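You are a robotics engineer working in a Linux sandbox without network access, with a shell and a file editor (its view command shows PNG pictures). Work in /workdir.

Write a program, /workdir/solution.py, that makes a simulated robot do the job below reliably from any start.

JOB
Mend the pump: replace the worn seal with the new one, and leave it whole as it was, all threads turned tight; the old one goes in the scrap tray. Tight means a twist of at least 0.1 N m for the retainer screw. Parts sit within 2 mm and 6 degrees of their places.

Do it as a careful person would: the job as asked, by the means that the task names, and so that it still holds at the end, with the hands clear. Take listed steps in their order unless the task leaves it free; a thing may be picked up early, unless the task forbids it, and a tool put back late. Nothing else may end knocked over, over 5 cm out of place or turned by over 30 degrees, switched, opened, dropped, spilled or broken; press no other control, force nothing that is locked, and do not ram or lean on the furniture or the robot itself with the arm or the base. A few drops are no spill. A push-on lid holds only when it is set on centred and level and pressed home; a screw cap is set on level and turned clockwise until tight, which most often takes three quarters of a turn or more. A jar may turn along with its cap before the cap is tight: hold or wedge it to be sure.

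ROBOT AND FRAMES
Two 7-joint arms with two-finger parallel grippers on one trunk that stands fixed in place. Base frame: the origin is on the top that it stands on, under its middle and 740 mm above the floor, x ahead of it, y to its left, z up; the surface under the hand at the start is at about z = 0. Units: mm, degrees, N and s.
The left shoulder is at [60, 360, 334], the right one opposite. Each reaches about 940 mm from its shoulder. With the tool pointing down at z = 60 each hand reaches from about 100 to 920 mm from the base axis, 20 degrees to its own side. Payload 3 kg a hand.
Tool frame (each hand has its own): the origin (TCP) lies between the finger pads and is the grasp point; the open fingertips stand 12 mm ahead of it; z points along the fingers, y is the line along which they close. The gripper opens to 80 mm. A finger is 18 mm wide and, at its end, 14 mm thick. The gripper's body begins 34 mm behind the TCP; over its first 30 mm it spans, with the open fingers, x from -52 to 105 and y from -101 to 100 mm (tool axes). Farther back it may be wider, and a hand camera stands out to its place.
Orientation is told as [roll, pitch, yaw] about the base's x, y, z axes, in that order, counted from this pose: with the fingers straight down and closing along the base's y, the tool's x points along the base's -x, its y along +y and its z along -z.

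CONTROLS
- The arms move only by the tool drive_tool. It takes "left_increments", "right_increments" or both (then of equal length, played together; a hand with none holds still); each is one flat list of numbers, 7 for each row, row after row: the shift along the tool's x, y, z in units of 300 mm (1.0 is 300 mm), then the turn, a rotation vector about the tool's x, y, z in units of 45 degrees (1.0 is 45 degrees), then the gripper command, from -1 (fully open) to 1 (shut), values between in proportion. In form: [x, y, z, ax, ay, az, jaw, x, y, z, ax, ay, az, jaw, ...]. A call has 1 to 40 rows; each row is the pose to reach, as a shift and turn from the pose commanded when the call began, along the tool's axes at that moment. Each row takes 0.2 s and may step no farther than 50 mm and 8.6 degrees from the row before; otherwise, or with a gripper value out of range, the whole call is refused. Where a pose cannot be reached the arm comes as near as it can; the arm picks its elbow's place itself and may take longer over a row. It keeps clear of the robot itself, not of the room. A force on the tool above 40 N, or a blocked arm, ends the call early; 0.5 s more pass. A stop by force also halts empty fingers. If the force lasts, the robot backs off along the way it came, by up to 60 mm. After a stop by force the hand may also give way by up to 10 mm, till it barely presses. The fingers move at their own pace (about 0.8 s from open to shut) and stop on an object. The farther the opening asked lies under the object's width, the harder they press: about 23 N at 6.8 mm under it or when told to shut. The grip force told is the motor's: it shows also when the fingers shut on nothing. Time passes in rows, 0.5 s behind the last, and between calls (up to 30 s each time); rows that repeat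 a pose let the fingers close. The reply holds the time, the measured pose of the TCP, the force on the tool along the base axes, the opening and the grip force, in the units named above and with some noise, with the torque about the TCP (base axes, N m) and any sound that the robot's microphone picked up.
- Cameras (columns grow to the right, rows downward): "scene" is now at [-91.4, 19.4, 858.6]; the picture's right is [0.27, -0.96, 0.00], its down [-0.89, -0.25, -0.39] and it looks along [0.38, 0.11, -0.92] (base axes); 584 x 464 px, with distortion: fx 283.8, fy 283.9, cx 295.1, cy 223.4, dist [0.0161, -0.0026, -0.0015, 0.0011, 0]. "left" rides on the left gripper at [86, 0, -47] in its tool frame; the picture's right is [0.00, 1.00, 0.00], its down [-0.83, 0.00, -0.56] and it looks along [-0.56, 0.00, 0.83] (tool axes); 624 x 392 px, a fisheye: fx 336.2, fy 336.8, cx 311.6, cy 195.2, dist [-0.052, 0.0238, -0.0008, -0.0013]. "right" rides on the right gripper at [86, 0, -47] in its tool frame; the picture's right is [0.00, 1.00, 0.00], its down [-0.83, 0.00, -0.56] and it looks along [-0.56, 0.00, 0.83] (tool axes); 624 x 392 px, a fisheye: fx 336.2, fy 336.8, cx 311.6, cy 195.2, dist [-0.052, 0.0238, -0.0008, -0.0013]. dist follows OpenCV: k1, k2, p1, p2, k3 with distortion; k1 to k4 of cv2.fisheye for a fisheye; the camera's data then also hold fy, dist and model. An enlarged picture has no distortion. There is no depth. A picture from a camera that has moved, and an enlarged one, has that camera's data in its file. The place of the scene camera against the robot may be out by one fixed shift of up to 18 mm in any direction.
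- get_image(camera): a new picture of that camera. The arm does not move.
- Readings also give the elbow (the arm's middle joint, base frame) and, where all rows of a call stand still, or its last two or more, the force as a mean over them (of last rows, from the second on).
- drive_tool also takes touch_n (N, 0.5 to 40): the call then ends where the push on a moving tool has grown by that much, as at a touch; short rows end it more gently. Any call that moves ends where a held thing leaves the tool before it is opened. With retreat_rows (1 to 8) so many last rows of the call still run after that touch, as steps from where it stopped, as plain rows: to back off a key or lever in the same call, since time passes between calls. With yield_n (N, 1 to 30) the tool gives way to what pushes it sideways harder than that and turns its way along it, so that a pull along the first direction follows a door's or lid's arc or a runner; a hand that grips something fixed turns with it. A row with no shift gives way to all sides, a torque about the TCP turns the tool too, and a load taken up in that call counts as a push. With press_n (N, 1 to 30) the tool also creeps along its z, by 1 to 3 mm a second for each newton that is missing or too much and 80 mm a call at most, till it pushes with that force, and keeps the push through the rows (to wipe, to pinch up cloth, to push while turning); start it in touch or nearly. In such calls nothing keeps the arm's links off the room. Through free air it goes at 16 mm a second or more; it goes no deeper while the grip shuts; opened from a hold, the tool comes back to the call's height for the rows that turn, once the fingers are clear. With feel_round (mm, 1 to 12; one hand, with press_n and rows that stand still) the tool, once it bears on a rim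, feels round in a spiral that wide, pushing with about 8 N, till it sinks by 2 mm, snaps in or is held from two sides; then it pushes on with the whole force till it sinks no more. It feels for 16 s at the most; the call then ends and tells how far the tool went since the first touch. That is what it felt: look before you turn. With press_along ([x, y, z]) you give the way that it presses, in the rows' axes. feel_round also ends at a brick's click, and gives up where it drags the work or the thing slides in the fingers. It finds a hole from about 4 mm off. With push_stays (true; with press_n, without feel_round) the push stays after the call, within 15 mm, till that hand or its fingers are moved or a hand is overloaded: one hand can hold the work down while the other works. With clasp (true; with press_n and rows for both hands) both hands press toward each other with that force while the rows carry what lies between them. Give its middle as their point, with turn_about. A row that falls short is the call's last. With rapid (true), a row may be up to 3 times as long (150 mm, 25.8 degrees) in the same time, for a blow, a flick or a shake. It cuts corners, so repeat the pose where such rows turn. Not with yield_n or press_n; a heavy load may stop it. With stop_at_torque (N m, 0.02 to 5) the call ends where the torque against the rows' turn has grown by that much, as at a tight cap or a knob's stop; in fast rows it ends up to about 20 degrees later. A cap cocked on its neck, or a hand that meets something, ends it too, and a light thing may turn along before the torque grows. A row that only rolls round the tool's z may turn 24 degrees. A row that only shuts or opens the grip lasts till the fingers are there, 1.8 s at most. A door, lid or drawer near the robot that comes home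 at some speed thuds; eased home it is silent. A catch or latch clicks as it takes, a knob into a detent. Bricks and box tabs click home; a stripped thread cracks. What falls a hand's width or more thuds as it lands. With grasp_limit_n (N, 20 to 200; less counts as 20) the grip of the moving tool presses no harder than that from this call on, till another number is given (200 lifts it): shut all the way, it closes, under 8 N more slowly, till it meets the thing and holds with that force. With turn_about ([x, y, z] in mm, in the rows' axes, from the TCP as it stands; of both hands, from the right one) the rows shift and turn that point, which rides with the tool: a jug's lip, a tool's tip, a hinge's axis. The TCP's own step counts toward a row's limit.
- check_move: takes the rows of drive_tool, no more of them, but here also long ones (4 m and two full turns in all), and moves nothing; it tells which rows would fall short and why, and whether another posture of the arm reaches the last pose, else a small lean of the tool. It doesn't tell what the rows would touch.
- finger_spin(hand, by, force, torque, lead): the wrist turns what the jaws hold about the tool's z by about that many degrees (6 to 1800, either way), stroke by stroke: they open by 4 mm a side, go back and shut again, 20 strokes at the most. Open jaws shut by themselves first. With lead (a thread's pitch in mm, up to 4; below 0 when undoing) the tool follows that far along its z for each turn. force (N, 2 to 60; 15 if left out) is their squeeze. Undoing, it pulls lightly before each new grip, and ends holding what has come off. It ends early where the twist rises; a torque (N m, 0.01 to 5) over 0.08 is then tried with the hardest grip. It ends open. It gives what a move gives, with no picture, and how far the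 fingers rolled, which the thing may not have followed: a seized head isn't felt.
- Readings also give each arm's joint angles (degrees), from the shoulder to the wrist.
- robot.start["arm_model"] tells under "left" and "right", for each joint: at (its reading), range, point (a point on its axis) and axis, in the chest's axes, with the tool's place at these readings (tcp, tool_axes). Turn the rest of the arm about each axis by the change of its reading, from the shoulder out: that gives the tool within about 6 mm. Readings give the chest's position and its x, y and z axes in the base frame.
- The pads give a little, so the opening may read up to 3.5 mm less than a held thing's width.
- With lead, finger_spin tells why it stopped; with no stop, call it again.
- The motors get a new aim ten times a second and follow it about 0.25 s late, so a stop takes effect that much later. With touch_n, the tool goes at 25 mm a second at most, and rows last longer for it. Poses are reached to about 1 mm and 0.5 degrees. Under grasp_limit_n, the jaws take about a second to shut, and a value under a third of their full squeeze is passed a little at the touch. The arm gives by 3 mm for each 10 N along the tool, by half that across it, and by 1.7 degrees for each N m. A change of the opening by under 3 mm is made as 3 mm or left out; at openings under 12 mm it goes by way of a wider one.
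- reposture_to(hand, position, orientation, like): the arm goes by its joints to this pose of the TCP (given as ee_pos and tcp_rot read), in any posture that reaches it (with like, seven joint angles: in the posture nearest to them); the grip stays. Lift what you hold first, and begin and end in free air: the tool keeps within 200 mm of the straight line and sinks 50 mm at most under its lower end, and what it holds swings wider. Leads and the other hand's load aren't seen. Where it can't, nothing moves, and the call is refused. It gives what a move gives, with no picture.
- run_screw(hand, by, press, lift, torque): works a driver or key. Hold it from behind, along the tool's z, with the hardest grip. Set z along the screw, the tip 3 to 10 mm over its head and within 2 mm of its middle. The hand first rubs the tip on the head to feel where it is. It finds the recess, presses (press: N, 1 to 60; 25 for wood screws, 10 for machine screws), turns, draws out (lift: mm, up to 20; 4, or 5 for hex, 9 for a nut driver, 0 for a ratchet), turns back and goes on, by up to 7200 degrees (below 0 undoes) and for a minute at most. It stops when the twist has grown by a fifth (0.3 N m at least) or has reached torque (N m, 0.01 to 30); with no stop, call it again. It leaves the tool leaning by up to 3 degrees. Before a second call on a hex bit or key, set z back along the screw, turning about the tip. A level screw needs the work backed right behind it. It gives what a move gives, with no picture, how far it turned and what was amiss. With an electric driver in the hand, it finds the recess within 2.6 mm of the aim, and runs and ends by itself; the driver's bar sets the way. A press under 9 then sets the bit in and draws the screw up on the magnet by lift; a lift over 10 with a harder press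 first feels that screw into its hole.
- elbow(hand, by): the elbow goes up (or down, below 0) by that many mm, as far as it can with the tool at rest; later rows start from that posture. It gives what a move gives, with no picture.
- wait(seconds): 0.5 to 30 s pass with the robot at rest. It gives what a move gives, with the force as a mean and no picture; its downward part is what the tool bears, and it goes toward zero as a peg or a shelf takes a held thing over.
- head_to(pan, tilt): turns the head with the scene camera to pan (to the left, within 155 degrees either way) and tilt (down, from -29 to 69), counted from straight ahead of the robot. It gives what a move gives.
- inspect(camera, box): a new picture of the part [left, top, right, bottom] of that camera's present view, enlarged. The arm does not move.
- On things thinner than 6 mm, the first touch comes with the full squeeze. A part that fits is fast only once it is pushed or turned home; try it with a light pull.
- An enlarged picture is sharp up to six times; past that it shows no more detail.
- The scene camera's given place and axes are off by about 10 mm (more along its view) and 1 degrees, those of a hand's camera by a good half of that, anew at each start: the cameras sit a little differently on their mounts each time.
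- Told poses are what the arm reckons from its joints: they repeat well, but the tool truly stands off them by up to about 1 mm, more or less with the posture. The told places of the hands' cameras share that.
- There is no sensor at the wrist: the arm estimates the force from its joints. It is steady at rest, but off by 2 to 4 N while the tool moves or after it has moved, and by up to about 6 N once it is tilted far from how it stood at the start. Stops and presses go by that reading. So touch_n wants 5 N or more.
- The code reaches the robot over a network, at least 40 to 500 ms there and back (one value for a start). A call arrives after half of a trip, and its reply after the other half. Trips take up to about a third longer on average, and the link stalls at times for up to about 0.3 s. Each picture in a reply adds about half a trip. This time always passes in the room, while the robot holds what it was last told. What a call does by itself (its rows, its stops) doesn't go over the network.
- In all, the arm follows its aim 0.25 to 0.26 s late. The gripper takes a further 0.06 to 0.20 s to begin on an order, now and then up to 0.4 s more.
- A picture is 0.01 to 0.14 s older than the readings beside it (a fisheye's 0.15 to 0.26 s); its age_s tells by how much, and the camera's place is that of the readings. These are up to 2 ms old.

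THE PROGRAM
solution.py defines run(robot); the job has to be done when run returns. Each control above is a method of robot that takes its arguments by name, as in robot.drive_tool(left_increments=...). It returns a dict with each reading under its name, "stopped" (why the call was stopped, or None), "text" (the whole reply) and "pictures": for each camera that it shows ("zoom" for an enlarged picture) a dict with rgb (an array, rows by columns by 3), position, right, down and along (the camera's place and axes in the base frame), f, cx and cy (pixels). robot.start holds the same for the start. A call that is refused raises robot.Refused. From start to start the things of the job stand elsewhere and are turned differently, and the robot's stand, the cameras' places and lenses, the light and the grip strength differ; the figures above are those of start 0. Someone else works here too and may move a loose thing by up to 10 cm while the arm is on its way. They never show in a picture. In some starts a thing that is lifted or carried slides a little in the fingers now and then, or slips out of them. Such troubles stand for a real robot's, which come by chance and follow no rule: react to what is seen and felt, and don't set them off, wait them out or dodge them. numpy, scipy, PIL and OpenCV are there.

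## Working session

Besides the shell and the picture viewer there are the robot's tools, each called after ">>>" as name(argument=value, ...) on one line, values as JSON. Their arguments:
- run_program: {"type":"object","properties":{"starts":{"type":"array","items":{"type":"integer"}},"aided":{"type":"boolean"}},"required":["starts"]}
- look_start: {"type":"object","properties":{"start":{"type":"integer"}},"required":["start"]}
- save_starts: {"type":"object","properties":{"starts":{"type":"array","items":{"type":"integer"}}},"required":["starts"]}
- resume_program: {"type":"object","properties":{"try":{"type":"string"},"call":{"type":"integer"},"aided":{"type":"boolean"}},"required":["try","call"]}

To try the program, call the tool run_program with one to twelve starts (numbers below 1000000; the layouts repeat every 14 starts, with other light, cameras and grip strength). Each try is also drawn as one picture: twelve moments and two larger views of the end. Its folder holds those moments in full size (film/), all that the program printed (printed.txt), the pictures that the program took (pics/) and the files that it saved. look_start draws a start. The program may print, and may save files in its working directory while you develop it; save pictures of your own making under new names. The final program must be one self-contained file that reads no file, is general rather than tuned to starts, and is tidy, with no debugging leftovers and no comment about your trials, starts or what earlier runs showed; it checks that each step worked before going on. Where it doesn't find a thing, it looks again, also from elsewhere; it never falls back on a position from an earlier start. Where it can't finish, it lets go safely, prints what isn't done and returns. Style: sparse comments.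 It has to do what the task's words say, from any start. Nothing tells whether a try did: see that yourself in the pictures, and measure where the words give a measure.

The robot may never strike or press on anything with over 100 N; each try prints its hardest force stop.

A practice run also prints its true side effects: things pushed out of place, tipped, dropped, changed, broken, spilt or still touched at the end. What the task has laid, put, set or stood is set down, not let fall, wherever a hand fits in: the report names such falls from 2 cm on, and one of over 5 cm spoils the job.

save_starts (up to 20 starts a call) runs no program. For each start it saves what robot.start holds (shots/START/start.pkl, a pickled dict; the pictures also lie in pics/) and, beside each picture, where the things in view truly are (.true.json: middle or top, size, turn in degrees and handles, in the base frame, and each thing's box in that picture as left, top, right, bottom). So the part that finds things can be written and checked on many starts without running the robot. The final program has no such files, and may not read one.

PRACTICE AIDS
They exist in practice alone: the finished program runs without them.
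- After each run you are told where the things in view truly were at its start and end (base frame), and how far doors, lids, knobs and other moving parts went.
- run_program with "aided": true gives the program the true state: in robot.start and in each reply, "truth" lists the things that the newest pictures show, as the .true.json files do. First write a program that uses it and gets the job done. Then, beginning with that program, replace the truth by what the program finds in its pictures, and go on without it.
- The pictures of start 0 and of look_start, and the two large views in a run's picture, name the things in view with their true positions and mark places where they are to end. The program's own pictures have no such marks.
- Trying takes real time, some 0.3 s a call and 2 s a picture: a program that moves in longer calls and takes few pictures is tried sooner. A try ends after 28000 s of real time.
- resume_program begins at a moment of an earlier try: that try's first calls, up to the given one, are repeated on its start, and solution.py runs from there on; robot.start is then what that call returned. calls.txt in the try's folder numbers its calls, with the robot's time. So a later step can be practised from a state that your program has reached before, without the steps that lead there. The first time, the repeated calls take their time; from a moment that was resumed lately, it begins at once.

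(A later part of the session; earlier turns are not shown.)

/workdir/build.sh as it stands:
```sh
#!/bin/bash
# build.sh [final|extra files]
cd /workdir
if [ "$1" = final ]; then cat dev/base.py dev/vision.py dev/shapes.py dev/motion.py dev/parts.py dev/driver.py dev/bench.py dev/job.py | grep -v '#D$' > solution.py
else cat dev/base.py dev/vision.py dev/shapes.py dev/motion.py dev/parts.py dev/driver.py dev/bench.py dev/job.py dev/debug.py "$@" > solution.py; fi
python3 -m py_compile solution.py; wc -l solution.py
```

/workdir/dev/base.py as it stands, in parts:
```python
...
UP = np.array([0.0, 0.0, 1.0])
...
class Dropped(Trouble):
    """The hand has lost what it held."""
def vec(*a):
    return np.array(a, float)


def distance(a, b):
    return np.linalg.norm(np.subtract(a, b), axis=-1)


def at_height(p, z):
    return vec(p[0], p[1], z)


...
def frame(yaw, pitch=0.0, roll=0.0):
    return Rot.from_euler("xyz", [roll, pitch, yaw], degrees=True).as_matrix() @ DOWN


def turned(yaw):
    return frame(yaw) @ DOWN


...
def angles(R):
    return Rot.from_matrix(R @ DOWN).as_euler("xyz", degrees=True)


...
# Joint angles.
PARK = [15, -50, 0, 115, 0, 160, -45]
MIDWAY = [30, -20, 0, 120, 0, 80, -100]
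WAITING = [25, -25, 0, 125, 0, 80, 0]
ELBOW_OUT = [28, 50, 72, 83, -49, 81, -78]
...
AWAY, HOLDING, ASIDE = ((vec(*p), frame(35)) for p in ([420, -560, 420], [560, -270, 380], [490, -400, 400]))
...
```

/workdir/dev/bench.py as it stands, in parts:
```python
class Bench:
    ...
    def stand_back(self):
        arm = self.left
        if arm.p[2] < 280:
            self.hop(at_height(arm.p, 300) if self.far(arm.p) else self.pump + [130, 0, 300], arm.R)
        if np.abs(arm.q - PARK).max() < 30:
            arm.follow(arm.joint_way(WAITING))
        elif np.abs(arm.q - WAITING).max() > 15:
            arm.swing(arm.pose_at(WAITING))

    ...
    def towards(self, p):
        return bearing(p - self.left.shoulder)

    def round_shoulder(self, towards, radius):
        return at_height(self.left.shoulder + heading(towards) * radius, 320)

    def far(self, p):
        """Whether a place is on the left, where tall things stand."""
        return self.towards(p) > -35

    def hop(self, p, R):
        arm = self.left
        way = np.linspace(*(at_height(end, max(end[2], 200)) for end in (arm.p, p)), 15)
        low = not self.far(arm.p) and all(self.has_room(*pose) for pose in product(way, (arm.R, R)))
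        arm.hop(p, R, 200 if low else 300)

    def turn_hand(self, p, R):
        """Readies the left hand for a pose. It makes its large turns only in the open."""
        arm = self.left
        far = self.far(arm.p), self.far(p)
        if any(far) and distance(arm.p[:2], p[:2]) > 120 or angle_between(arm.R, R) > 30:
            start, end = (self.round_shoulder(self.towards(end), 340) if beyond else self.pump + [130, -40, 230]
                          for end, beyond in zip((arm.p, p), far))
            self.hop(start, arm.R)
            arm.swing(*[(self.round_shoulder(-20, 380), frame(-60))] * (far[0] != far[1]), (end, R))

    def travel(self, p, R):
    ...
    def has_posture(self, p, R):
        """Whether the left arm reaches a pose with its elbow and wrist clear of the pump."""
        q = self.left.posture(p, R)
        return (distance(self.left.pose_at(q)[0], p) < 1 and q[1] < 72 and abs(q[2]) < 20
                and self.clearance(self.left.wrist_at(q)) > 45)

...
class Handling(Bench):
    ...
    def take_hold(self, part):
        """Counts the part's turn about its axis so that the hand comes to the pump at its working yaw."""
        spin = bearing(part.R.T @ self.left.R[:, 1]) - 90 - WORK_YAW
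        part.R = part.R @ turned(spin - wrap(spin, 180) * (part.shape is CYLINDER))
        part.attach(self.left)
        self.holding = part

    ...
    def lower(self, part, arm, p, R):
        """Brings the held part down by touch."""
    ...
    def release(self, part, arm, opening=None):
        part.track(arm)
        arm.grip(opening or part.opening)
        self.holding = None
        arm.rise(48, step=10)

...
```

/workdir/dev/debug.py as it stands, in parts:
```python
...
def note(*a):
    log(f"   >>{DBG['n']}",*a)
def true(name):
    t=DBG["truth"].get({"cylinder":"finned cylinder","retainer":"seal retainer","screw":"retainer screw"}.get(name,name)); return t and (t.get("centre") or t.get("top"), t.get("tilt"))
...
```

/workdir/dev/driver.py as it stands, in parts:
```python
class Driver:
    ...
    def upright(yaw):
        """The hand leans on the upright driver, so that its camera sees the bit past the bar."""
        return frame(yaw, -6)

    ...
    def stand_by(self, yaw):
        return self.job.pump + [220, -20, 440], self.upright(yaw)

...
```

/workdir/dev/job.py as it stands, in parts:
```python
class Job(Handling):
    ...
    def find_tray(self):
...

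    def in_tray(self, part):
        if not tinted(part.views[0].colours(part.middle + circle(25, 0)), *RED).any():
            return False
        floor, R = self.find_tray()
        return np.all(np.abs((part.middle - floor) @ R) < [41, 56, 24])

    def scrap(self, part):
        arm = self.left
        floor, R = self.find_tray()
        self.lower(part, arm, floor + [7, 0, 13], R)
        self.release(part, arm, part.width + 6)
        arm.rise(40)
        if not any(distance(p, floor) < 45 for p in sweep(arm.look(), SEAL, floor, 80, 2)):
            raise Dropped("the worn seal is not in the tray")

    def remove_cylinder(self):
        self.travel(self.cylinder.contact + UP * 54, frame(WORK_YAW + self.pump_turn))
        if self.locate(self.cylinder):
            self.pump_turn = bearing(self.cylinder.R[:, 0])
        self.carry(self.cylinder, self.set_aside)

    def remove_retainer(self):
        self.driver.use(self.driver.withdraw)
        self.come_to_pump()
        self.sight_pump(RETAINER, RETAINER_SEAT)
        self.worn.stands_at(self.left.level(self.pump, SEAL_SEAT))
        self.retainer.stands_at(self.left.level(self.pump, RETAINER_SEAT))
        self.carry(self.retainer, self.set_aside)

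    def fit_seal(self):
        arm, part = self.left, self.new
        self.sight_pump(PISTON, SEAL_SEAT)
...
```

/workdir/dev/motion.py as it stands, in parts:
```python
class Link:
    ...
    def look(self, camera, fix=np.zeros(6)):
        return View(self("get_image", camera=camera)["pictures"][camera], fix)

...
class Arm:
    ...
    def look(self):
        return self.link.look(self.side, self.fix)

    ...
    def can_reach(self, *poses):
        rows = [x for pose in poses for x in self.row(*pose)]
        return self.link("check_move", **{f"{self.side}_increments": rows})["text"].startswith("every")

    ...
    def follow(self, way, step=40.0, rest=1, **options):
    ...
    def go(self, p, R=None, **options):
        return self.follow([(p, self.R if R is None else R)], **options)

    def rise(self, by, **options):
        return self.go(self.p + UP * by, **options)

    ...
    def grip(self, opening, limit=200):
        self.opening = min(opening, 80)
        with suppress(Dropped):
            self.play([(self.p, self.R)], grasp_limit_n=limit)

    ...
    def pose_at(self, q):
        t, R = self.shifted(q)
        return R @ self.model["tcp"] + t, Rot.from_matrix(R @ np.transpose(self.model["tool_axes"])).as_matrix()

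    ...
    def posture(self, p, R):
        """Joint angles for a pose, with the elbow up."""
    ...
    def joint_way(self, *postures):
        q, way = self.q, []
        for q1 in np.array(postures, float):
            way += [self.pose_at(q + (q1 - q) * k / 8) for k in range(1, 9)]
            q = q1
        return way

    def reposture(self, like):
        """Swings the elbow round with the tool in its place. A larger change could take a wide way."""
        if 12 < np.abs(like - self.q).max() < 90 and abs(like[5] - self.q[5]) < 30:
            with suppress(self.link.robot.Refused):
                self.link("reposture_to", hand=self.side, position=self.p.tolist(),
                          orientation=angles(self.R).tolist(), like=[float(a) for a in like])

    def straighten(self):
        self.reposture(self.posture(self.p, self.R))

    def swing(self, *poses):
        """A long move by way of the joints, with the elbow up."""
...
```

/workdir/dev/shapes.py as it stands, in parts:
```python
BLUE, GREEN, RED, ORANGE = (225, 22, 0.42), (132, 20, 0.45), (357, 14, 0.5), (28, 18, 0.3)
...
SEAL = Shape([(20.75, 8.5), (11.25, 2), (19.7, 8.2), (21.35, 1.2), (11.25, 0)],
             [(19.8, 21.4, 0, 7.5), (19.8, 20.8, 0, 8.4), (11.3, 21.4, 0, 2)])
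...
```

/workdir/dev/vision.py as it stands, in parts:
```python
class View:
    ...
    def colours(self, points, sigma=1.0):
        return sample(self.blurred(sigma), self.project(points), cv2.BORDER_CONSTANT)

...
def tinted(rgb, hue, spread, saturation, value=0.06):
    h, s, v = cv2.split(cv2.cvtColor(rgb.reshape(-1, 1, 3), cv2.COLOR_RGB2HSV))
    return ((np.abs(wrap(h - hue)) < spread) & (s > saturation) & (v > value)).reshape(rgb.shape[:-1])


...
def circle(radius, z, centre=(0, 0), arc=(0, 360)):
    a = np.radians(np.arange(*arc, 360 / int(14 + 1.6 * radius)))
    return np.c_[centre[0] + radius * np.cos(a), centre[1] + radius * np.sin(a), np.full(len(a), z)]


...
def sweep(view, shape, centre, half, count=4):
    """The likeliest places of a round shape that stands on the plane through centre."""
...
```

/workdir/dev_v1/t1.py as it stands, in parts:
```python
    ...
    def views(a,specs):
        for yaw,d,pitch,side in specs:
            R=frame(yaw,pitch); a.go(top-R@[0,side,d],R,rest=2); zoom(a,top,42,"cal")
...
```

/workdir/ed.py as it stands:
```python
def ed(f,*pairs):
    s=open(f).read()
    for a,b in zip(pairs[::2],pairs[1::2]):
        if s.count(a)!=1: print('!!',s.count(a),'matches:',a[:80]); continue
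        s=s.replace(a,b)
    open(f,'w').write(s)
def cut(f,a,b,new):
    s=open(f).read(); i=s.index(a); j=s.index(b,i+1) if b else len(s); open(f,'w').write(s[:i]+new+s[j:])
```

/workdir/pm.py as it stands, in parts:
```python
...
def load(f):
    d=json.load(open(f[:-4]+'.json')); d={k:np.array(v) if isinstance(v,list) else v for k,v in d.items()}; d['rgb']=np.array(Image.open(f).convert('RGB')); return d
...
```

```bash
cd /workdir && Q=1 python3 lg.py 036_start135 48-55; for d in runs/036_*; do echo -n "${d##*start}: "; grep -E "^[0-9]+ (drive|repos) l" $d/log.txt | grep -oE "^[0-9]+ |q \[-?[0-9]+, -(4[5-9]|5[0-9]), -?[0-9]+, 1[0-2][0-9], -?[0-9]+, 1[56][0-9], [^]]*\]" | grep q | tr '\n' ' '; echo; done; Q=1 python3 lg.py 036_start129 245-274 electric; grep -A22 Traceback runs/036_start129/log.txt | grep File
```

```text
48 l 94.5 [430.4,-168.4,80.9] [-0.3,0,119.6] F [1,-0.6,-0.1] Tz 0.03 g 75.8 0.0 q [48,37,8,105,-8,38,-180]
49 ins
 fit49 CYLINDER 6 [429.5 -167.6 1.5] [-0.1 0.9 0. ] yaw 0.2 score 0.83
50 l 98.3 [319.3,-38.3,300.5] [-0.3,0,119.7] F [1.4,-0.7,0.1] Tz -0.09 g 75.8 0.1 q [45,-10,12,135,2,55,-185]
51 repos l 99.8 [318.9,-37.8,300.6] [-0.3,0,119.7] F [1.1,-1,0.1] Tz -0.03 g 75.8 0.0 q [54,-10,3,135,0,55,-184]
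52 l 105.1 [430.2,116.8,421.9] [0.1,-0.1,-80.8] F [0.3,-1.1,-0.9] Tz 0.11 g 75.8 0.0 q [29,-21,4,128,2,73,-49]
53 l 107.8 [442.1,181.7,463.4] [0.2,0.1,-24.9] F [0.5,-1,0.6] Tz 0.01 g 75.8 0.1 q [17,-25,6,125,2,80,-2]
54 l 111.3 [98.5,350.3,628.6] [-35.2,29.8,-69.7] F [0.6,-2.5,-0.6] Tz -0.27 g 75.8 0.0 q [24,-50,-5,115,5,160,-33]
55 r 115.5 [410.1,-57.6,440.2] [-0.1,-5.8,139.8] F [-0.1,-1.1,0.3] Tz 0.06 g 80.0 0.1 q [13,-19,22,121,13,78,-108]
126: q [25, -50, -5, 115, 5, 160, -32] q [15, -50, 0, 115, 0, 160, -45] q [28, -51, -7, 116, 7, 159, -28] q [16, -50, 0, 115, 0, 160, -44] 
127: q [25, -50, -5, 115, 6, 160, -32] q [16, -50, 0, 115, 0, 160, -44] q [29, -51, -7, 115, 8, 159, -27] q [15, -50, 0, 115, 0, 160, -44] 
128: q [28, -51, -7, 115, 8, 159, -28] q [15, -50, 0, 115, 0, 160, -44] q [29, -51, -7, 115, 8, 159, -27] q [16, -50, 0, 115, 0, 160, -44] 
129: q [29, -51, -7, 115, 8, 159, -27] q [15, -50, 0, 115, 0, 160, -45] 
130: q [25, -50, -5, 115, 6, 160, -32] q [15, -50, 0, 115, 0, 160, -44] q [29, -50, -7, 115, 8, 159, -27] q [15, -50, 0, 115, 0, 160, -45] 
131: q [26, -50, -5, 115, 6, 160, -31] q [16, -50, 0, 115, 0, 160, -44] q [29, -51, -7, 115, 8, 159, -27] q [15, -50, 0, 115, 0, 160, -45] q [29, -51, -7, 115, 8, 159, -27] q [15, -50, 0, 115, 0, 160, -45] 
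132: q [23, -51, -4, 115, 5, 160, -34] q [29, -51, -7, 115, 8, 159, -28] q [16, -50, 0, 115, 0, 160, -45] 
133: q [23, -50, -4, 115, 5, 160, -34] q [29, -51, -7, 115, 8, 159, -27] q [16, -50, 0, 115, 0, 160, -44] 
134: q [24, -51, -5, 115, 5, 160, -33] q [29, -51, -7, 115, 8, 160, -26] q [15, -50, 0, 115, 0, 160, -44] 
135: q [24, -50, -5, 115, 5, 160, -33] q [24, -49, -5, 113, 6, 161, -33] 
136: q [23, -50, -4, 115, 4, 160, -35] q [28, -51, -7, 115, 8, 159, -28] q [15, -50, 0, 115, 0, 160, -45] 
137: q [24, -50, -4, 115, 5, 160, -34] q [29, -51, -7, 115, 8, 159, -28] q [15, -50, 0, 115, 0, 160, -45] 
245 l 460.1 [442.5,182.1,462.7] [-0.3,-0.2,-25.2] F [-0.9,0.9,-1.3] Tz -0.07 g 80.0 0.0 q [-8,-28,26,125,12,81,-12]
246 repos l 461.9 [442.7,181.9,462.4] [-0.2,-0.3,-25.2] F [-0.9,1.6,-0.1] Tz 0.05 g 80.0 0.1 q [25,-25,0,125,0,80,0]
247 r 464.5 [401.6,-82.3,483.8] [0.3,-3.7,40.3] F [-0.6,-0.4,0.2] Tz 0.02 g 0.0 23.6 q [47,-24,-7,122,-2,78,1] STOP9 the held thing left the tool [heard: thud]
 >>247 !!! dropped driver [401.6 -82.3 483.8]
248 r 468.3 [419.9,-560.2,419.4] [-0.2,0,35.1] F [0.2,-1.4,-1.1] Tz -0.05 g 79.6 0.0 q [23,-38,-41,132,-24,79,-42]
249 repos r 470.6 [420,-560.5,419] [-0.4,0.1,35.1] F [0.8,-1.7,1] Tz -0.14 g 79.6 0.0 q [-28,-27,-1,133,-1,74,-63]
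250 l 475.8 [290.8,-9.5,325.9] [0,0.2,175.6] F [-2.7,0.4,-0.8] Tz 0.02 g 80.0 0.0 q [59,-19,-1,140,0,59,-126]
 T: electric cross ([424,11,21],-85,90)
251 l 478.3 [210.8,-40.9,280.1] [0.2,0.1,119.8] F [-2.2,1.3,0] Tz 0.1 g 80.0 0.1 q [70,-17,-1,145,0,52,-171]
252 l 480.2 [321.5,-80.7,229.1] [0.2,0.1,119.9] F [-1.6,1.3,-0.1] Tz 0.03 g 80.0 0.0 q [65,2,-6,133,1,45,-181]
253 l 483.2 [319.7,-82.3,231.1] [-0.1,25.1,-179.9] F [-1.7,1.7,-0.7] Tz -0.12 g 80.0 0.0 q [67,-1,-3,139,-39,37,-86]
254 l 485.1 [281.3,-100.9,350] [-0.2,25.1,-180] F [-1.5,1.5,-0.4] Tz -0.07 g 80.0 0.1 q [75,-11,-4,131,-30,55,-92]
255 get
256 check_move every row is in reach
257 l 488.0 [376.1,-5.1,239] [0.2,24.9,-152.5] F [-2.1,2.3,0.1] Tz -0.08 g 80.0 0.0 q [65,-4,-10,140,-36,47,-72]
258 ins
259 l 490.1 [320.2,-81.5,229.8] [0.2,24.9,-152.6] F [-3.4,-0.1,1.8] Tz -0.16 g 61.9 0.1 q [69,3,-3,131,-32,51,-65]
260 l 496.5 [320.8,-80.8,230.7] [0.1,1.9,77.3] F [-2.5,0.2,-1.1] Tz 0.03 g 61.9 0.0 q [-26,46,91,130,-52,62,-188]
261 repos l 498.2 [320.6,-80.7,230.5] [0.3,2,77.2] F [-2.1,0.1,-2.3] Tz 0.05 g 61.9 0.0 q [-26,18,86,133,-23,47,-207]
262 check_move every row is in reach
263 l 500.7 [419.9,-17.5,82.7] [-0.3,1.9,77.6] F [-1.7,1.8,0] Tz -0.05 g 61.9 0.1 q [-20,47,63,128,-63,45,-195]
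264 l 504.8 [419.1,-18.5,21.7] [0.1,2.1,77.5] F [-0.2,0.2,1] Tz -0.01 g 61.9 0.1 q [-14,53,54,125,-70,41,-192] {touch_n: 14}
265 l 506.7 [418.9,-18.3,21.7] [0.2,2.1,77.5] F [0.2,2.1,0.8] Tz 0.0 g 42.0 31.4 q [-14,53,54,125,-70,41,-192] {grasp_limit_n: 200}
 T: electric cross ([425,11,21],-92,90)
266 l 510.4 [419,-18.5,91.9] [0.3,2,77.5] F [0.6,1.6,-4.4] Tz 0.03 g 42.0 31.3 q [-21,47,65,129,-62,46,-196]
 T: electric cross ([425,11,91],-61,90)
267 ins
 >>267 !!! green [0 -34 0] [0 17 0] [17 0 0]
268 l 513.2 [320,-41.4,299.6] [0.3,1.9,77.5] F [-0.9,0.9,-2.7] Tz -0.01 g 42.0 30.6 q [-44,39,108,133,-40,65,-196]
 T: electric cross ([326,-12,299],-51,90)
269 l 515.3 [365.2,5.9,354.6] [-1.5,0.2,47.8] F [-1.5,1.3,-4.6] Tz 0.04 g 42.0 30.7 q [-22,99,125,125,-78,123,-209] [OOR: row 5 (row 5: joint 2,7 at its end (1 is at the shoulder); short by 8.0 mm and 3.0 degrees)]
 T: electric cross ([385,28,355],-174,88)
<run_path>.Trouble: the left arm falls short
270 l 516.4 [364.4,5.5,364.8] [-1.6,0.2,47.8] F [-2.8,1.5,-4.1] Tz 0.02 g 42.0 30.7 q [-21,98,126,124,-77,123,-208]
 T: electric cross ([384,28,365],-174,88)
271 r 518.3 [419.4,-560.3,469.6] [-0.4,0.1,35.1] F [-1.5,-1.3,-3] Tz -0.05 g 79.6 0.2 q [-27,-27,-2,126,-1,81,-63]
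272 r 519.9 [420.2,-560,420.1] [0,0,35.1] F [2.3,-1.3,-0.1] Tz -0.04 g 79.6 0.0 q [-27,-27,-2,133,-1,74,-63]
 T: electric cross ([384,28,365],-173,88)
273 l 520.9 [364.7,5.5,364.6] [-1.4,0,47.3] F [-2.2,3.6,-3.6] Tz 0.02 g 42.0 30.7 q [-20,99,126,124,-78,124,-209] [OOR: row 1 (row 1: joint 2,7 at its end (1 is at the shoulder); short by 2.0 mm and 3.0 degrees)]
 T: electric cross ([385,28,365],-168,88)
274 l 521.8 [363.3,6.3,365.7] [-1.5,0,47.3] F [-4.2,2.5,-3.2] Tz -0.04 g 42.0 31.1 q [-20,99,126,124,-77,124,-208] [OOR: row 1 (row 1: joint 2,7 at its end (1 is at the shoulder); short by 11.0 mm and 4.0 degrees)]
 T: electric cross ([383,28,366],-167,88)
  File "solution.py", line 1599, in run
  File "solution.py", line 1573, in <lambda>
  File "solution.py", line 853, in use
  File "solution.py", line 844, in fetch
  File "solution.py", line 816, in hand_over
  File "solution.py", line 1021, in stand_back
  File "solution.py", line 636, in swing
  File "solution.py", line 562, in follow
```

```bash
cd /workdir && python3 lg.py 036_start130 118-134 worn; cat runs/036_start130/printed.txt; ls runs/036_start130
```

```text
118 l 193.6 [192.5,-40.7,179.4] [0.1,-0.1,120] F [-1,0.6,2.9] g 61.0 0.1
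119 l 196.2 [193.2,-41.1,144.4] [0.1,-0.1,120] F [0.3,1.7,0.6] g 61.0 0.0 {touch_n: 12}
120 l 197.5 [192.6,-41.2,144.6] [0.2,-0.1,120] F [-1.6,1.2,0.4] g 42.1 7.0 {grasp_limit_n: 25}
 T: worn seal ([191,-40,134],-91,0)
121 l 199.4 [192.7,-41,154.4] [0.2,-0.1,120] F [1.4,0.9,-0.9] g 42.1 7.7
 T: worn seal ([192,-39,144],-91,0)
122 l 200.4 [192.5,-40.7,165.9] [0.2,-0.1,120] F [0.3,1.2,-0.4] g 42.1 7.5
 T: worn seal ([191,-39,156],-91,0)
 >>122 held worn seal 0 0 False
123 l 202.3 [322.1,-80.3,230.4] [0.2,0,119.8] F [-1.8,0,1.1] g 42.1 7.4
 T: worn seal ([321,-79,220],-92,0)
124 l 207.6 [418.5,202.9,315.7] [0,0,-75.9] F [-1.2,-0.2,0.3] g 42.1 7.2
 T: worn seal ([419,201,305],73,0)
125 l 211.3 [277.6,620.7,319.4] [-7.8,6.2,-0.3] F [3.7,0.9,-0.5] g 41.9 7.4
 T: worn seal ([278,618,305],146,10)
126 repos l 213.2 [277.9,620.5,319.6] [-7.9,6.3,0] F [0.2,-0.6,0.6] g 41.9 7.4
 T: worn seal ([278,618,305],147,10)
127 l 214.2 [265.6,605,319.1] [-7.4,6.4,-0.8] F [3,0.9,1] g 41.9 6.9
 T: worn seal ([266,603,305],146,10)
128 get
129 l 215.7 [252.3,600.5,174.7] [-3.7,2.8,0] F [1,0.1,0.3] g 40.2 0.0 STOP5 the held thing left the tool [heard: thud]
 T: worn seal ([256,598,9],147,3)
 >>129 !!! dropped worn seal [252.3 600.5 174.7]
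130 l 217.0 [251.9,600,220.2] [-3.6,2.8,0] F [-0.7,1.4,-1.4] g 79.9 0.1
 T: worn seal ([255,598,8],147,0)
 >>130 !!! search worn seal
131 r 219.6 [489.8,-400.2,400.3] [0,0,35] F [0,1,-2.5] g 41.9 40.1
132 l 221.1 [272.9,625.9,320.1] [-3.7,2.8,0] F [0.1,0.8,-1.2] g 79.9 0.1
133 l 223.9 [254.6,638.1,319.5] [-0.1,25,-55.1] F [-0.3,0.2,1] g 79.9 0.0
134 l 224.9 [249.4,630.3,319.9] [-0.1,25,-55] F [0.1,2.2,0.4] g 79.9 0.0
The pump is mended.
calls.txt
film
film.png
fits.pkl
log.txt
pics
printed.txt
solution.py
```

```bash
cd /workdir && python3 - <<'E'
import pickle,glob,numpy as np
s=pickle.load(open(sorted(glob.glob('shots/*/start.pkl'))[0],'rb'))
print(s['arm_model']['left']['range']); print(s['arm_model']['right']['range'])
E
for s in 126 132 133; do grep -B1 -E "T:.*scrap tray" runs/036_start$s/log.txt | grep -oE "^[0-9]+ [a-z_]+ [lr] [0-9.]+ \[[^]]*\]|scrap tray \(\[[^]]*\]" | tr '\n' ' '; echo; done
cat > dev/e10.py <<'E'


def run(robot):
    job=Job(robot); L,Rr=job.left,job.right
    job.pump=vec(190,-40,0); job.pump_turn=0
    d=job.driver
    for park in ([15,-50,0,115,0,160,-45],[0,-50,0,115,0,160,-45],[-15,-50,0,115,0,160,-45],[15,-58,0,115,0,160,-45],[15,-50,0,103,0,160,-45],[0,-55,0,105,0,160,-45],[15,-45,0,90,0,160,-45]):
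        L.follow(L.joint_way(WAITING)); L.straighten()
        L.follow(L.joint_way(park))
        q0=L.q
        with suppress(robot.Refused):
            job.link("reposture_to",hand="left",position=L.p.tolist(),orientation=angles(L.R).tolist(),like=park)
        Rr.swing(d.stand_by(140))
        Rr.go(vec(250,200,350),frame(180))
        R=d.upright(180); Rr.go(vec(226,311,310),R); Rr.reposture(ELBOW_OUT)
        out=[]
        for x in (250,230,210,190,170,150,130,110):
            out.append(f"{x}:"+"".join("+" if Rr.can_reach((vec(x,y,271),R),(vec(x,y,240),R),(vec(x,y,198),R)) else "-" for y in (300,330,360,390,420,450,480)))
        print(park,q0.round(),L.q.round(),L.p.round(),job.link.now["left_elbow"]," ".join(out))
        Rr.straighten(); Rr.follow([(vec(230,230,450),R),d.stand_by(140)]); Rr.swing(HOLDING)
E
./build.sh dev/e10.py
```

```text
[[-164.0, 164.0], [-99.0, 99.0], [-164.0, 164.0], [6.0, 174.0], [-164.0, 164.0], [-33.0, 179.0], [-209.0, 119.0]]
[[-164.0, 164.0], [-99.0, 99.0], [-164.0, 164.0], [6.0, 174.0], [-164.0, 164.0], [-33.0, 179.0], [-209.0, 119.0]]
scrap tray ([250.0, 600.0, 4.0] 61 drive r 126.3 [250.2, 320.0, 349.8] scrap tray ([250.0, 600.0, 15.0] 163 drive l 328.6 [255.8, 598.2, 17.8] scrap tray ([250.0, 604.0, 4.0] scrap tray ([250.0, 604.0, 15.0] 
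scrap tray ([250.0, 600.0, 4.0] 62 drive r 104.2 [225.3, 309.3, 309.3] scrap tray ([250.0, 600.0, 15.0] 155 drive l 259.1 [255.3, 602.1, 18.1] scrap tray ([250.0, 600.0, 4.0] 157 drive l 261.1 [255.4, 602.0, 18.2] scrap tray ([250.0, 604.0, 4.0] scrap tray ([250.0, 604.0, 15.0] 
scrap tray ([250.0, 600.0, 4.0] 59 drive r 103.0 [249.9, 319.2, 350.2] scrap tray ([250.0, 600.0, 15.0] 150 drive l 256.1 [255.6, 602.0, 18.0] scrap tray ([250.0, 603.0, 4.0] scrap tray ([250.0, 603.0, 15.0] 
1680 solution.py
```

>>> run_program(starts=[135], aided=true)

```text
start 135: the program ran to its end; ended at 403 s after 476 calls; force stops 0; side effects: none; picture: runs/037_start135/film.png
truly, at the start (base frame, mm): new seal middle [250.0, -260.0, 20.0], turned -90.0 degrees; finned cylinder middle [190.0, -40.0, 134.0], turned -90.0 degrees; cup seal leaflet middle [519.0, 352.0, 133.0], turned -89.0 degrees
truly, at the end (base frame, mm): new seal middle [250.0, -260.0, 20.0], turned -90.0 degrees; finned cylinder middle [190.0, -40.0, 134.0], turned -90.0 degrees; scrap tray top [250.0, 600.0, 4.0], turned -180.0 degrees
[15, -50, 0, 115, 0, 160, -45] [ 29. -51.  -7. 115.   8. 159. -26.] [ 15. -50.  -0. 115.   0. 160. -44.] [ 98. 350. 629.] [-122.0, 409.8, 600.2] 250:++++--- 230:++++--- 210:++++--- 190:+++---- 170:+------ 150:------- 130:------- 110:-------
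[0, -50, 0, 115, 0, 160, -45] [ 21. -52. -10. 116.  12. 158. -19.] [  2. -50.  -1. 115.   1. 160. -43.] [100. 359. 629.] [-129.0, 366.9, 599.8] 250:++++--- 230:++++--- 210:++++--- 190:+++---- 170:++----- 150:------- 130:------- 110:-------
[-15, -50, 0, 115, 0, 160, -45] [ 11. -52. -13. 116.  14. 158. -11.] [-13. -50.  -1. 115.   1. 160. -42.] [ 99. 370. 629.] [-124.0, 319.0, 601.0] 250:++++--- 230:++++--- 210:+++---- 190:++----- 170:------- 150:------- 130:------- 110:-------
[15, -58, 0, 115, 0, 160, -45] [ 29. -58.  -5. 115.   9. 159. -25.] [ 16. -58.  -0. 115.   0. 160. -44.] [ 59. 361. 632.] [-154.9, 421.0, 571.9] 250:++++--- 230:++++--- 210:++++--- 190:+++---- 170:+------ 150:------- 130:------- 110:-------
[15, -50, 0, 103, 0, 160, -45] [ 29. -50.  -5. 103.   7. 160. -27.] [ 16. -50.  -0. 103.   0. 160. -44.] [ 88. 352. 677.] [-120.1, 413.0, 601.1] 250:++++--- 230:++++--- 210:++++--- 190:+++---- 170:+------ 150:------- 130:------- 110:-------
[0, -55, 0, 105, 0, 160, -45] [ 20. -56.  -6. 106.  11. 158. -17.] [  1. -55.  -0. 105.   1. 160. -43.] [ 63. 360. 670.] [-150.1, 363.9, 584.0] 250:++++--- 230:++++--- 210:++++--- 190:++++--- 170:++----- 150:------- 130:------- 110:-------
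[15, -45, 0, 90, 0, 160, -45] [ 30. -46.  -5.  90.   5. 160. -29.] [ 16. -45.  -0.  90.  -0. 160. -44.] [ 99. 351. 721.] [-98.8, 407.0, 615.1] 250:++++--- 230:++++--- 210:++++--- 190:+++---- 170:+------ 150:------- 130:------- 110:-------
```

```bash
cd /workdir && grep -ohE "tool block \(\[[^]]*\]" runs/0[2-3]*/log.txt | sort | uniq -c | sort -rn | head; grep -ohE "scrap tray \(\[[^]]*\]" runs/0[2-3]*/log.txt | sort | uniq -c | sort -rn | head -30; grep check_move runs/037_start135/log.txt | head -56 | sed -E 's/^[0-9]+ check_move //' | cut -c1-170 | sed -n '1,7p;15,35p'
```

```text
     80 tool block ([210.0, 390.0, 35.0]
     21 tool block ([210.0, 340.0, 35.0]
     11 tool block ([210.0, 389.0, 35.0]
      5 tool block ([201.0, 332.0, 35.0]
      3 tool block ([210.0, 341.0, 35.0]
      2 tool block ([211.0, 389.0, 35.0]
      2 tool block ([209.0, 390.0, 35.0]
      1 tool block ([210.0, 391.0, 35.0]
      1 tool block ([210.0, 388.0, 35.0]
      1 tool block ([209.0, 392.0, 35.0]
    102 scrap tray ([250.0, 600.0, 4.0]
     78 scrap tray ([250.0, 600.0, 15.0]
     26 scrap tray ([250.0, 550.0, 4.0]
     18 scrap tray ([250.0, 550.0, 15.0]
     12 scrap tray ([250.0, 603.0, 4.0]
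     12 scrap tray ([250.0, 603.0, 15.0]
      8 scrap tray ([250.0, 602.0, 4.0]
      8 scrap tray ([250.0, 602.0, 15.0]
      7 scrap tray ([250.0, 553.0, 4.0]
      7 scrap tray ([250.0, 553.0, 15.0]
      6 scrap tray ([250.0, 604.0, 4.0]
      6 scrap tray ([250.0, 604.0, 15.0]
      6 scrap tray ([200.0, 550.0, 4.0]
      5 scrap tray ([200.0, 550.0, 15.0]
      4 scrap tray ([250.0, 601.0, 4.0]
      4 scrap tray ([250.0, 601.0, 15.0]
      4 scrap tray ([200.0, 552.0, 4.0]
      4 scrap tray ([200.0, 552.0, 15.0]
      2 scrap tray ([357.0, -100.0, 214.0]
      2 scrap tray ([250.0, 552.0, 4.0]
      2 scrap tray ([250.0, 552.0, 15.0]
      1 scrap tray ([536.0, 503.0, 121.0]
      1 scrap tray ([536.0, 499.0, 122.0]
      1 scrap tray ([534.0, 503.0, 131.0]
      1 scrap tray ([534.0, 499.0, 133.0]
      1 scrap tray ([486.0, -60.0, 4.0]
      1 scrap tray ([486.0, -60.0, 20.0]
      1 scrap tray ([486.0, -60.0, 15.0]
      1 scrap tray ([486.0, -59.0, 48.0]
      1 scrap tray ([485.0, -59.0, 10.0]
every row is in reach
every row is in reach
every row is in reach
every row is in reach
right hand would fall short: row 1, 2, 3 (row 1: the arm is stretched; short by 19.0 mm and 0.0 degrees; no clear posture reaches the last pose from here; it does with th
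right hand would fall short: row 1, 2, 3 (row 1: the arm is stretched; short by 50.0 mm and 0.0 degrees; no clear posture reaches the last pose from here; it does with th
right hand would fall short: row 1, 2, 3 (row 1: the arm is stretched; short by 81.0 mm and 0.0 degrees; no clear posture reaches the last pose from here)
every row is in reach
every row is in reach
every row is in reach
every row is in reach
right hand would fall short: row 1, 3 (row 1: the arm is stretched; short by 8.0 mm and 0.0 degrees; another posture of the arm reaches the last pose)
right hand would fall short: row 1, 2, 3 (row 1: the arm is stretched; short by 43.0 mm and 0.0 degrees; no clear posture reaches the last pose from here; it does with th
right hand would fall short: row 1, 2, 3 (row 1: the arm is stretched; short by 74.0 mm and 0.0 degrees; no clear posture reaches the last pose from here)
every row is in reach
every row is in reach
every row is in reach
right hand would fall short: row 1, 2, 3 (row 1: the arm would meet the other arm; short by 12.0 mm and 0.0 degrees; another posture of the arm reaches the last pose)
right hand would fall short: row 1, 2, 3 (row 1: the arm would meet the other arm; short by 25.0 mm and 0.0 degrees; no clear posture reaches the last pose from here; it 
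right hand would fall short: row 1, 2, 3 (row 1: the arm would meet the other arm; short by 40.0 mm and 0.0 degrees; no clear posture reaches the last pose from here; it 
right hand would fall short: row 1, 2, 3 (row 1: the arm is stretched; short by 72.0 mm and 0.0 degrees; no clear posture reaches the last pose from here)
every row is in reach
right hand would fall short: row 1, 2 (row 1: the arm would meet the other arm; short by 6.0 mm and 0.0 degrees; no clear posture reaches the last pose from here; it does
right hand would fall short: row 1, 2, 3 (row 1: the arm would meet the other arm; short by 22.0 mm and 0.0 degrees; no clear posture reaches the last pose from here; it 
right hand would fall short: row 1, 2, 3 (row 1: the arm would meet the other arm; short by 36.0 mm and 0.0 degrees; no clear posture reaches the last pose from here; it 
right hand would fall short: row 1, 2, 3 (row 1: the arm would meet the other arm; short by 51.0 mm and 0.0 degrees; no clear posture reaches the last pose from here; it 
right hand would fall short: row 1, 2, 3 (row 1: the arm would meet the other arm; short by 66.0 mm and 0.0 degrees; no clear posture reaches the last pose from here)
right hand would fall short: row 1, 2, 3 (row 1: the arm would meet the other arm; short by 84.0 mm and 0.0 degrees; no clear posture reaches the last pose from here)
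```

```bash
cd /workdir && python3 lg.py 036_start126 158-168 worn,scrap; python3 lg.py 036_start127 140-156 worn,scrap | tail -12; python3 - <<'E'
import json,glob
for t in json.load(open(glob.glob('shots/0/**/*scene.true.json',recursive=True)[0])):
    if 'tray' in t['name']: print(t)
E
ls runs/036_start126/pics | sed -n '30,50p' | tr '\n' ' '
```

```text
158 get
159 l 321.3 [247.9,598.5,124.1] [-2.4,1.9,0] F [-0.9,-0.3,1.3] g 42.1 5.3
 T: worn seal ([248,598,115],147,2)
160 get
 fit160 TRAY 6 [248.9 598. 33.9] [1.1 -0.3 0. ] yaw 0.1 score 0.77
161 l 324.4 [255.8,598.2,28.6] [-2.4,2,-0.1] F [-0.5,-0.7,1.8] g 42.1 5.4
 T: worn seal ([255,598,20],147,3)
162 l 327.3 [255.8,598.3,17.7] [-2.4,1.9,0] F [-0.6,-0.5,1.8] g 42.1 5.8 {touch_n: 5} STOP10 touch
 T: worn seal ([255,598,9],147,2)
 >>162 down worn seal 0.8 [-2. 2. -0.]
163 l 328.6 [255.8,598.2,17.8] [-2.4,1.9,-0.1] F [-1.3,-1.8,0.5] g 48.1 0.0 {grasp_limit_n: 200}
 T: worn seal ([255,601,8],147,0); scrap tray ([250,604,4],-180,None); scrap tray ([250,604,15],-90,0)
164 l 330.7 [255.9,597.7,65.6] [-2.4,1.9,-0.1] F [-0.6,0.1,-1.2] g 48.1 0.0
165 l 332.0 [255.2,597.6,105.9] [-2.4,1.9,0] F [-0.3,-1.8,1] g 48.1 0.1
166 get
167 l 335.0 [276.3,621.7,319.4] [-2.4,1.9,-0.1] F [-0.6,-1.4,-1.4] g 48.1 0.0
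168 l 341.3 [396.5,50.4,276.2] [-0.3,0.2,-163.4] F [-0.1,-0.6,0.3] g 48.1 0.1
147 l 294.1 [275,623.6,320] [-1.9,1.7,0.3] F [-1.5,-2.3,0.5] g 47.9 0.1
148 l 300.3 [396.3,50.5,279.1] [0.1,0,-163.4] F [-0.8,0.4,1.3] g 47.9 0.0
149 l 303.5 [320.8,-79.6,229.8] [-0.3,-0.1,120.2] F [-0.3,-1.3,1.2] g 47.9 0.0
150 repos l 305.5 [321,-79.6,229.8] [-0.3,-0.1,120.2] F [-1.3,-1.9,1.1] g 47.9 0.0
151 l 307.6 [191,-39.7,191.2] [0.1,0.1,119.9] F [-0.4,-2.5,0.6] g 47.9 0.0
152 ins
 fit152 PISTON 2 [191.5 -39.3 130.9] [0.4 0.3 0. ] yaw 0.0 score 0.72
 >>152 sight [0.4 0.3 130.9]
153 l 310.3 [321.6,-78.3,229.1] [0.1,0.1,119.9] F [-0.3,-2.5,1.4] g 47.9 0.0
154 repos l 311.6 [321.3,-78.3,229.2] [0.1,0.1,119.9] F [-0.3,-2.5,1.4] g 47.9 0.1
155 l 314.7 [321.8,-78.8,229.3] [0,-0.1,-175] F [-0.6,-1.2,1.8] g 47.9 0.0
156 repos l 316.1 [321.8,-78.8,229.3] [0,0,-175] F [-0.7,-1.2,2.1] g 47.9 0.0
036_left.png 038_left.json 038_left.png 046_zoom.json 046_zoom.png 049_zoom.json 049_zoom.png 065_zoom.json 065_zoom.png 079_right.json 079_right.png 081_right.json 081_right.png 082_zoom.json 082_zoom.png 087_zoom.json 087_zoom.png 100_zoom.json 100_zoom.png 102_zoom.json 102_zoom.png Traceback (most recent call last):
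  File "<stdin>", line 3, in <module>
TypeError: string indices must be integers, not 'str'
```

```bash
cd /workdir && python3 - <<'E'
from ed import *
ed('dev/base.py','PARK = [15, -50, 0, 115, 0, 160, -45]','PARK = [2, -55, 0, 105, 0, 160, -45]')
ed('dev/motion.py','''    def reposture(self, like):''','''    def reposture(self, like, least=3):''',
'if 12 < np.abs(like','if least < np.abs(like',
'self.reposture(self.posture(self.p, self.R))','self.reposture(self.posture(self.p, self.R), 12)')
ed('dev/bench.py','''            arm.swing(*[(self.round_shoulder(-20, 380), frame(-60))] * (far[0] != far[1]), (end, R))
''','''            crossing = [(self.round_shoulder(-20, 380), frame(-60))] * (far[0] != far[1])
            arm.swing(*crossing, (end, turned(self.towards(end) - self.towards(p)) @ R))
''',
'''        return (distance(self.left.pose_at(q)[0], p) < 1 and q[1] < 72 and abs(q[2]) < 20
''','''        return (distance(self.left.pose_at(q)[0], p) < 1 and q[1] < 72 and abs(q[2]) < 20
''')
E
grep -n "turn_hand\|def hop\|def travel" dev/*.py | grep -v "^dev/[etxhm][0-9.o]" 
```

```text
dev/bench.py:49:    def hop(self, p, R):
dev/bench.py:55:    def turn_hand(self, p, R):
dev/bench.py:66:    def travel(self, p, R):
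dev/bench.py:70:        self.turn_hand(p, R)
dev/bench.py:107:                    self.turn_hand(p, R)
dev/job.py:109:        self.turn_hand(self.round_shoulder(50, 320), leaning(50, 10, 0))
```

```bash
cd /workdir && python3 - <<'E'
from ed import *
ed('dev/bench.py',
'''            self.hop(at_height(arm.p, 300) if self.far(arm.p) else self.pump + [130, 0, 300], arm.R)
''','''            self.hop(*self.moved(arm.p, arm.R, at_height(arm.p if self.far(arm.p) else self.pump + [130, 0, 0], 300)))
''',
'''            self.hop(start, arm.R)
''','''            self.hop(*self.moved(arm.p, arm.R, start))
''',
'(end, turned(self.towards(end) - self.towards(p)) @ R))','self.moved(p, R, end))',
'''    def far(self, p):''','''    def moved(self, p, R, to):
        """A pose taken to another place with the same twist of the wrist."""
        return to, turned(self.towards(to) - self.towards(p)) @ R

    def far(self, p):''',
'''and abs(q[2]) < 20
''','''and abs(q[2]) < 20 and -202 < q[6] < 112
''')
cut('dev/job.py','    def in_tray(self','    def remove_cylinder','''    def in_tray(self, part):
        """Whether a part has fallen into the tray. If the fingers fit beside it, it is then laid in the middle."""
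        if not tinted(part.views[0].colours(part.middle + circle(25, 0)), *RED).any():
            return False
        arm, (floor, R) = self.left, self.find_tray()
        offset = (part.middle - floor) @ R
        if np.all(np.abs(offset) < [41, 15, 9]):
            arm.opening, p = part.width + 8, at_height(part.middle - R[:, 1] * offset[1] / 8, floor[2] + 13)
            arm.go(p + UP * 45, R, step=15)
            arm.go(p, R, step=2, touch_n=7)
            arm.rise(0.5)
            if arm.p[2] - p[2] < 4:
                arm.grip(part.shut_to, part.limit)
                self.take_hold(part)
                with suppress(Dropped):
                    self.lay_in_tray(part, floor, R)
        return np.all(np.abs(offset) < [41, 56, 24])

    def lay_in_tray(self, part, floor, R):
        self.lower(part, self.left, floor + [7, 0, 13], R)
        self.left.rise(1, rest=0)
        self.release(part, self.left, part.width + 6)

    def scrap(self, part):
        floor, R = self.find_tray()
        self.lay_in_tray(part, floor, R)
        self.left.rise(40)
        if not any(distance(p, floor) < 45 for p in sweep(self.left.look(), SEAL, floor, 80, 2)):
            raise Dropped("the worn seal is not in the tray")

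''')
E
cat > dev/tdrop.py <<'E'


# practice harness: lets the worn seal go above the tray
_ft=Job.find_tray; _st=dict(done=False)
def find_tray_(self):
    out=_ft(self)
    if not _st["done"]:
        _st["done"]=True
        r=np.random.default_rng(int(abs(self.link.robot.start["pictures"]["scene"]["position"][0]*1000)))
        self.left.go(self.left.p+[r.uniform(0,15),r.uniform(-6,12),r.uniform(0,150)])
        self.left.grip(80); note("!!! INJECT tray"); raise Dropped("injected")
    return out
Job.find_tray=find_tray_
_steps=Job.steps
Job.steps=lambda self:_steps(self)[:6]
E
./build.sh dev/tdrop.py
```

```text
1695 solution.py
```

>>> run_program(starts=[135,130,128,138], aided=true)

```text
start 135: the program ran to its end; ended at 396 s after 198 calls; force stops 0; side effects: rs block power is still touched; rs worn was dropped, not set down; picture: runs/038_start135/film.png
truly, at the start (base frame, mm): new seal middle [250.0, -260.0, 20.0], turned -90.0 degrees; finned cylinder middle [190.0, -40.0, 134.0], turned -90.0 degrees; cup seal leaflet middle [519.0, 352.0, 133.0], turned -89.0 degrees
truly, at the end (base frame, mm): new seal middle [190.0, -39.0, 134.0], turned -155.0 degrees; seal retainer middle [344.0, -60.0, 8.0], turned -90.0 degrees; finned cylinder middle [431.0, -169.0, 24.0], turned -90.0 degrees; retainer screw middle [344.0, -60.0, 13.0], turned 61.0 degrees; worn seal middle [256.0, 599.0, 8.0], turned 148.0 degrees; scrap tray top [250.0, 600.0, 4.0], turned 180.0 degrees; electric cross screwdriver middle [485.0, -404.0, 362.0], turned 125.0 degrees; way bar (green end pushed in: it drives in; red: o middle [476.0, -409.0, 312.0], slid to -5.0 (shut -5.0, open 5.0); returned twin pump middle [181.0, 20.0,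 120.0], turned -90.0 degrees; electric cross screwdriver shaft middle [476.0, -410.0, 259.0], turned to 5912.9 degrees (shut 0.0, open 360.0); cross screwdriver middle [75.0, -193.0, 15.0], turned -88.0 degrees
truly, parts that move: way bar (green end pushed in: it drives in; red: o slides from -5 (shut) to 5 (open) mm: -5 at the start, -5 to -5 on the way, -5 at the end; electric cross screwdriver shaft turns from 0 (shut) to 360 (open) degrees: -0 at the start, -0 to 5912.9 on the way, 5912.9 at the end
The pump is mended.

start 130: the program ran to its end; ended at 309 s after 189 calls; force stops 0; side effects: rs block power is still touched; rs worn was dropped, not set down; picture: runs/038_start130/film.png
truly, at the start (base frame, mm): new seal middle [250.0, -260.0, 20.0], turned -90.0 degrees; finned cylinder middle [190.0, -40.0, 134.0], turned -90.0 degrees; cup seal leaflet middle [514.0, 377.0, 133.0], turned -100.0 degrees; electric cross screwdriver middle [211.0, 390.0, 159.0], turned -90.0 degrees
truly, at the end (base frame, mm): new seal middle [190.0, -40.0, 134.0], turned -155.0 degrees; seal retainer middle [340.0, -59.0, 8.0], turned -90.0 degrees; finned cylinder middle [430.0, -170.0, 24.0], turned -91.0 degrees; retainer screw middle [339.0, -59.0, 13.0], turned -80.0 degrees; worn seal middle [253.0, 599.0, 8.0], turned 149.0 degrees; scrap tray top [250.0, 600.0, 4.0], turned 180.0 degrees; electric cross screwdriver middle [487.0, -402.0, 360.0], turned 125.0 degrees; way bar (green end pushed in: it drives in; red: o middle [479.0, -407.0, 310.0], slid to -5.0 (shut -5.0, open 5.0); returned twin pump middle [181.0, 20.0, 120.0], turned -90.0 degrees; electric cross screwdriver shaft middle [478.0, -407.0, 257.0], turned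 to 5772.2 degrees (shut 0.0, open 360.0); cross screwdriver middle [150.0, -240.0, 15.0], turned -97.0 degrees
truly, parts that move: way bar (green end pushed in: it drives in; red: o slides from -5 (shut) to 5 (open) mm: -5 at the start, -5 to -5 on the way, -5 at the end; electric cross screwdriver shaft turns from 0 (shut) to 360 (open) degrees: -0 at the start, -0 to 5772.2 on the way, 5772.2 at the end
The pump is mended.

start 128: the program ran to its end; ended at 389 s after 194 calls; force stops 0; side effects: rs block power is still touched; rs worn was dropped, not set down; picture: runs/038_start128/film.png
truly, at the start (base frame, mm): new seal middle [250.0, -310.0, 20.0], turned -90.0 degrees; finned cylinder middle [190.0, -90.0, 134.0], turned -90.0 degrees; scrap tray top [250.0, 550.0, 4.0], turned -180.0 degrees; cup seal leaflet middle [473.0, 410.0, 133.0], turned -89.0 degrees; electric cross screwdriver middle [211.0, 340.0, 159.0], turned -90.0 degrees
truly, at the end (base frame, mm): new seal middle [190.0, -90.0, 134.0], turned -155.0 degrees; seal retainer middle [339.0, -110.0, 8.0], turned -92.0 degrees; finned cylinder middle [430.0, -220.0, 24.0], turned -90.0 degrees; retainer screw middle [340.0, -110.0, 13.0], turned -146.0 degrees; worn seal middle [250.0, 545.0, 8.0], turned 148.0 degrees; scrap tray top [250.0, 550.0, 4.0], turned 180.0 degrees; electric cross screwdriver middle [487.0, -402.0, 359.0], turned 125.0 degrees; way bar (green end pushed in: it drives in; red: o middle [478.0, -408.0, 309.0], slid to -5.0 (shut -5.0, open 5.0); returned twin pump middle [181.0, -30.0, 120.0], turned -90.0 degrees; electric cross screwdriver shaft middle [478.0, -409.0, 256.0], turned to 6429.1 degrees (shut 0.0, open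 360.0); cross screwdriver middle [163.0, -285.0, 15.0], turned -90.0 degrees
truly, parts that move: way bar (green end pushed in: it drives in; red: o slides from -5 (shut) to 5 (open) mm: -5 at the start, -5 to -5 on the way, -5 at the end; electric cross screwdriver shaft turns from 0 (shut) to 360 (open) degrees: -0 at the start, -0 to 6429.1 on the way, 6429.1 at the end
The pump is mended.

start 138: the program ran to its end; ended at 470 s after 264 calls; force stops 0; side effects: rs block power is still touched; rs worn was dropped, not set down; picture: runs/038_start138/film.png
truly, at the start (base frame, mm): new seal middle [200.0, -310.0, 20.0], turned -90.0 degrees; finned cylinder middle [140.0, -90.0, 134.0], turned -90.0 degrees; cup seal leaflet middle [404.0, 323.0, 133.0], turned -104.0 degrees
truly, at the end (base frame, mm): new seal middle [140.0, -90.0, 134.0], turned -156.0 degrees; seal retainer middle [290.0, -110.0, 8.0], turned -91.0 degrees; finned cylinder middle [379.0, -219.0, 24.0], turned -90.0 degrees; retainer screw middle [290.0, -110.0, 13.0], turned 109.0 degrees; worn seal middle [204.0, 550.0, 8.0], turned 145.0 degrees; scrap tray top [200.0, 550.0, 4.0], turned -180.0 degrees; electric cross screwdriver middle [485.0, -403.0, 358.0], turned 125.0 degrees; way bar (green end pushed in: it drives in; red: o middle [477.0, -409.0, 308.0], slid to -5.0 (shut -5.0, open 5.0); returned twin pump middle [131.0, -30.0, 120.0], turned -90.0 degrees; electric cross screwdriver shaft middle [476.0, -409.0, 254.0], turned to 6318.4 degrees (shut 0.0, open 360.0); cross screwdriver middle [-8.0, -177.0, 15.0], turned -75.0 degrees
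truly, parts that move: way bar (green end pushed in: it drives in; red: o slides from -5 (shut) to 5 (open) mm: -5 at the start, -5 to -5 on the way, -5 at the end; electric cross screwdriver shaft turns from 0 (shut) to 360 (open) degrees: -0 at the start, -0 to 6318.4 on the way, 6318.4 at the end
The pump is mended.
```

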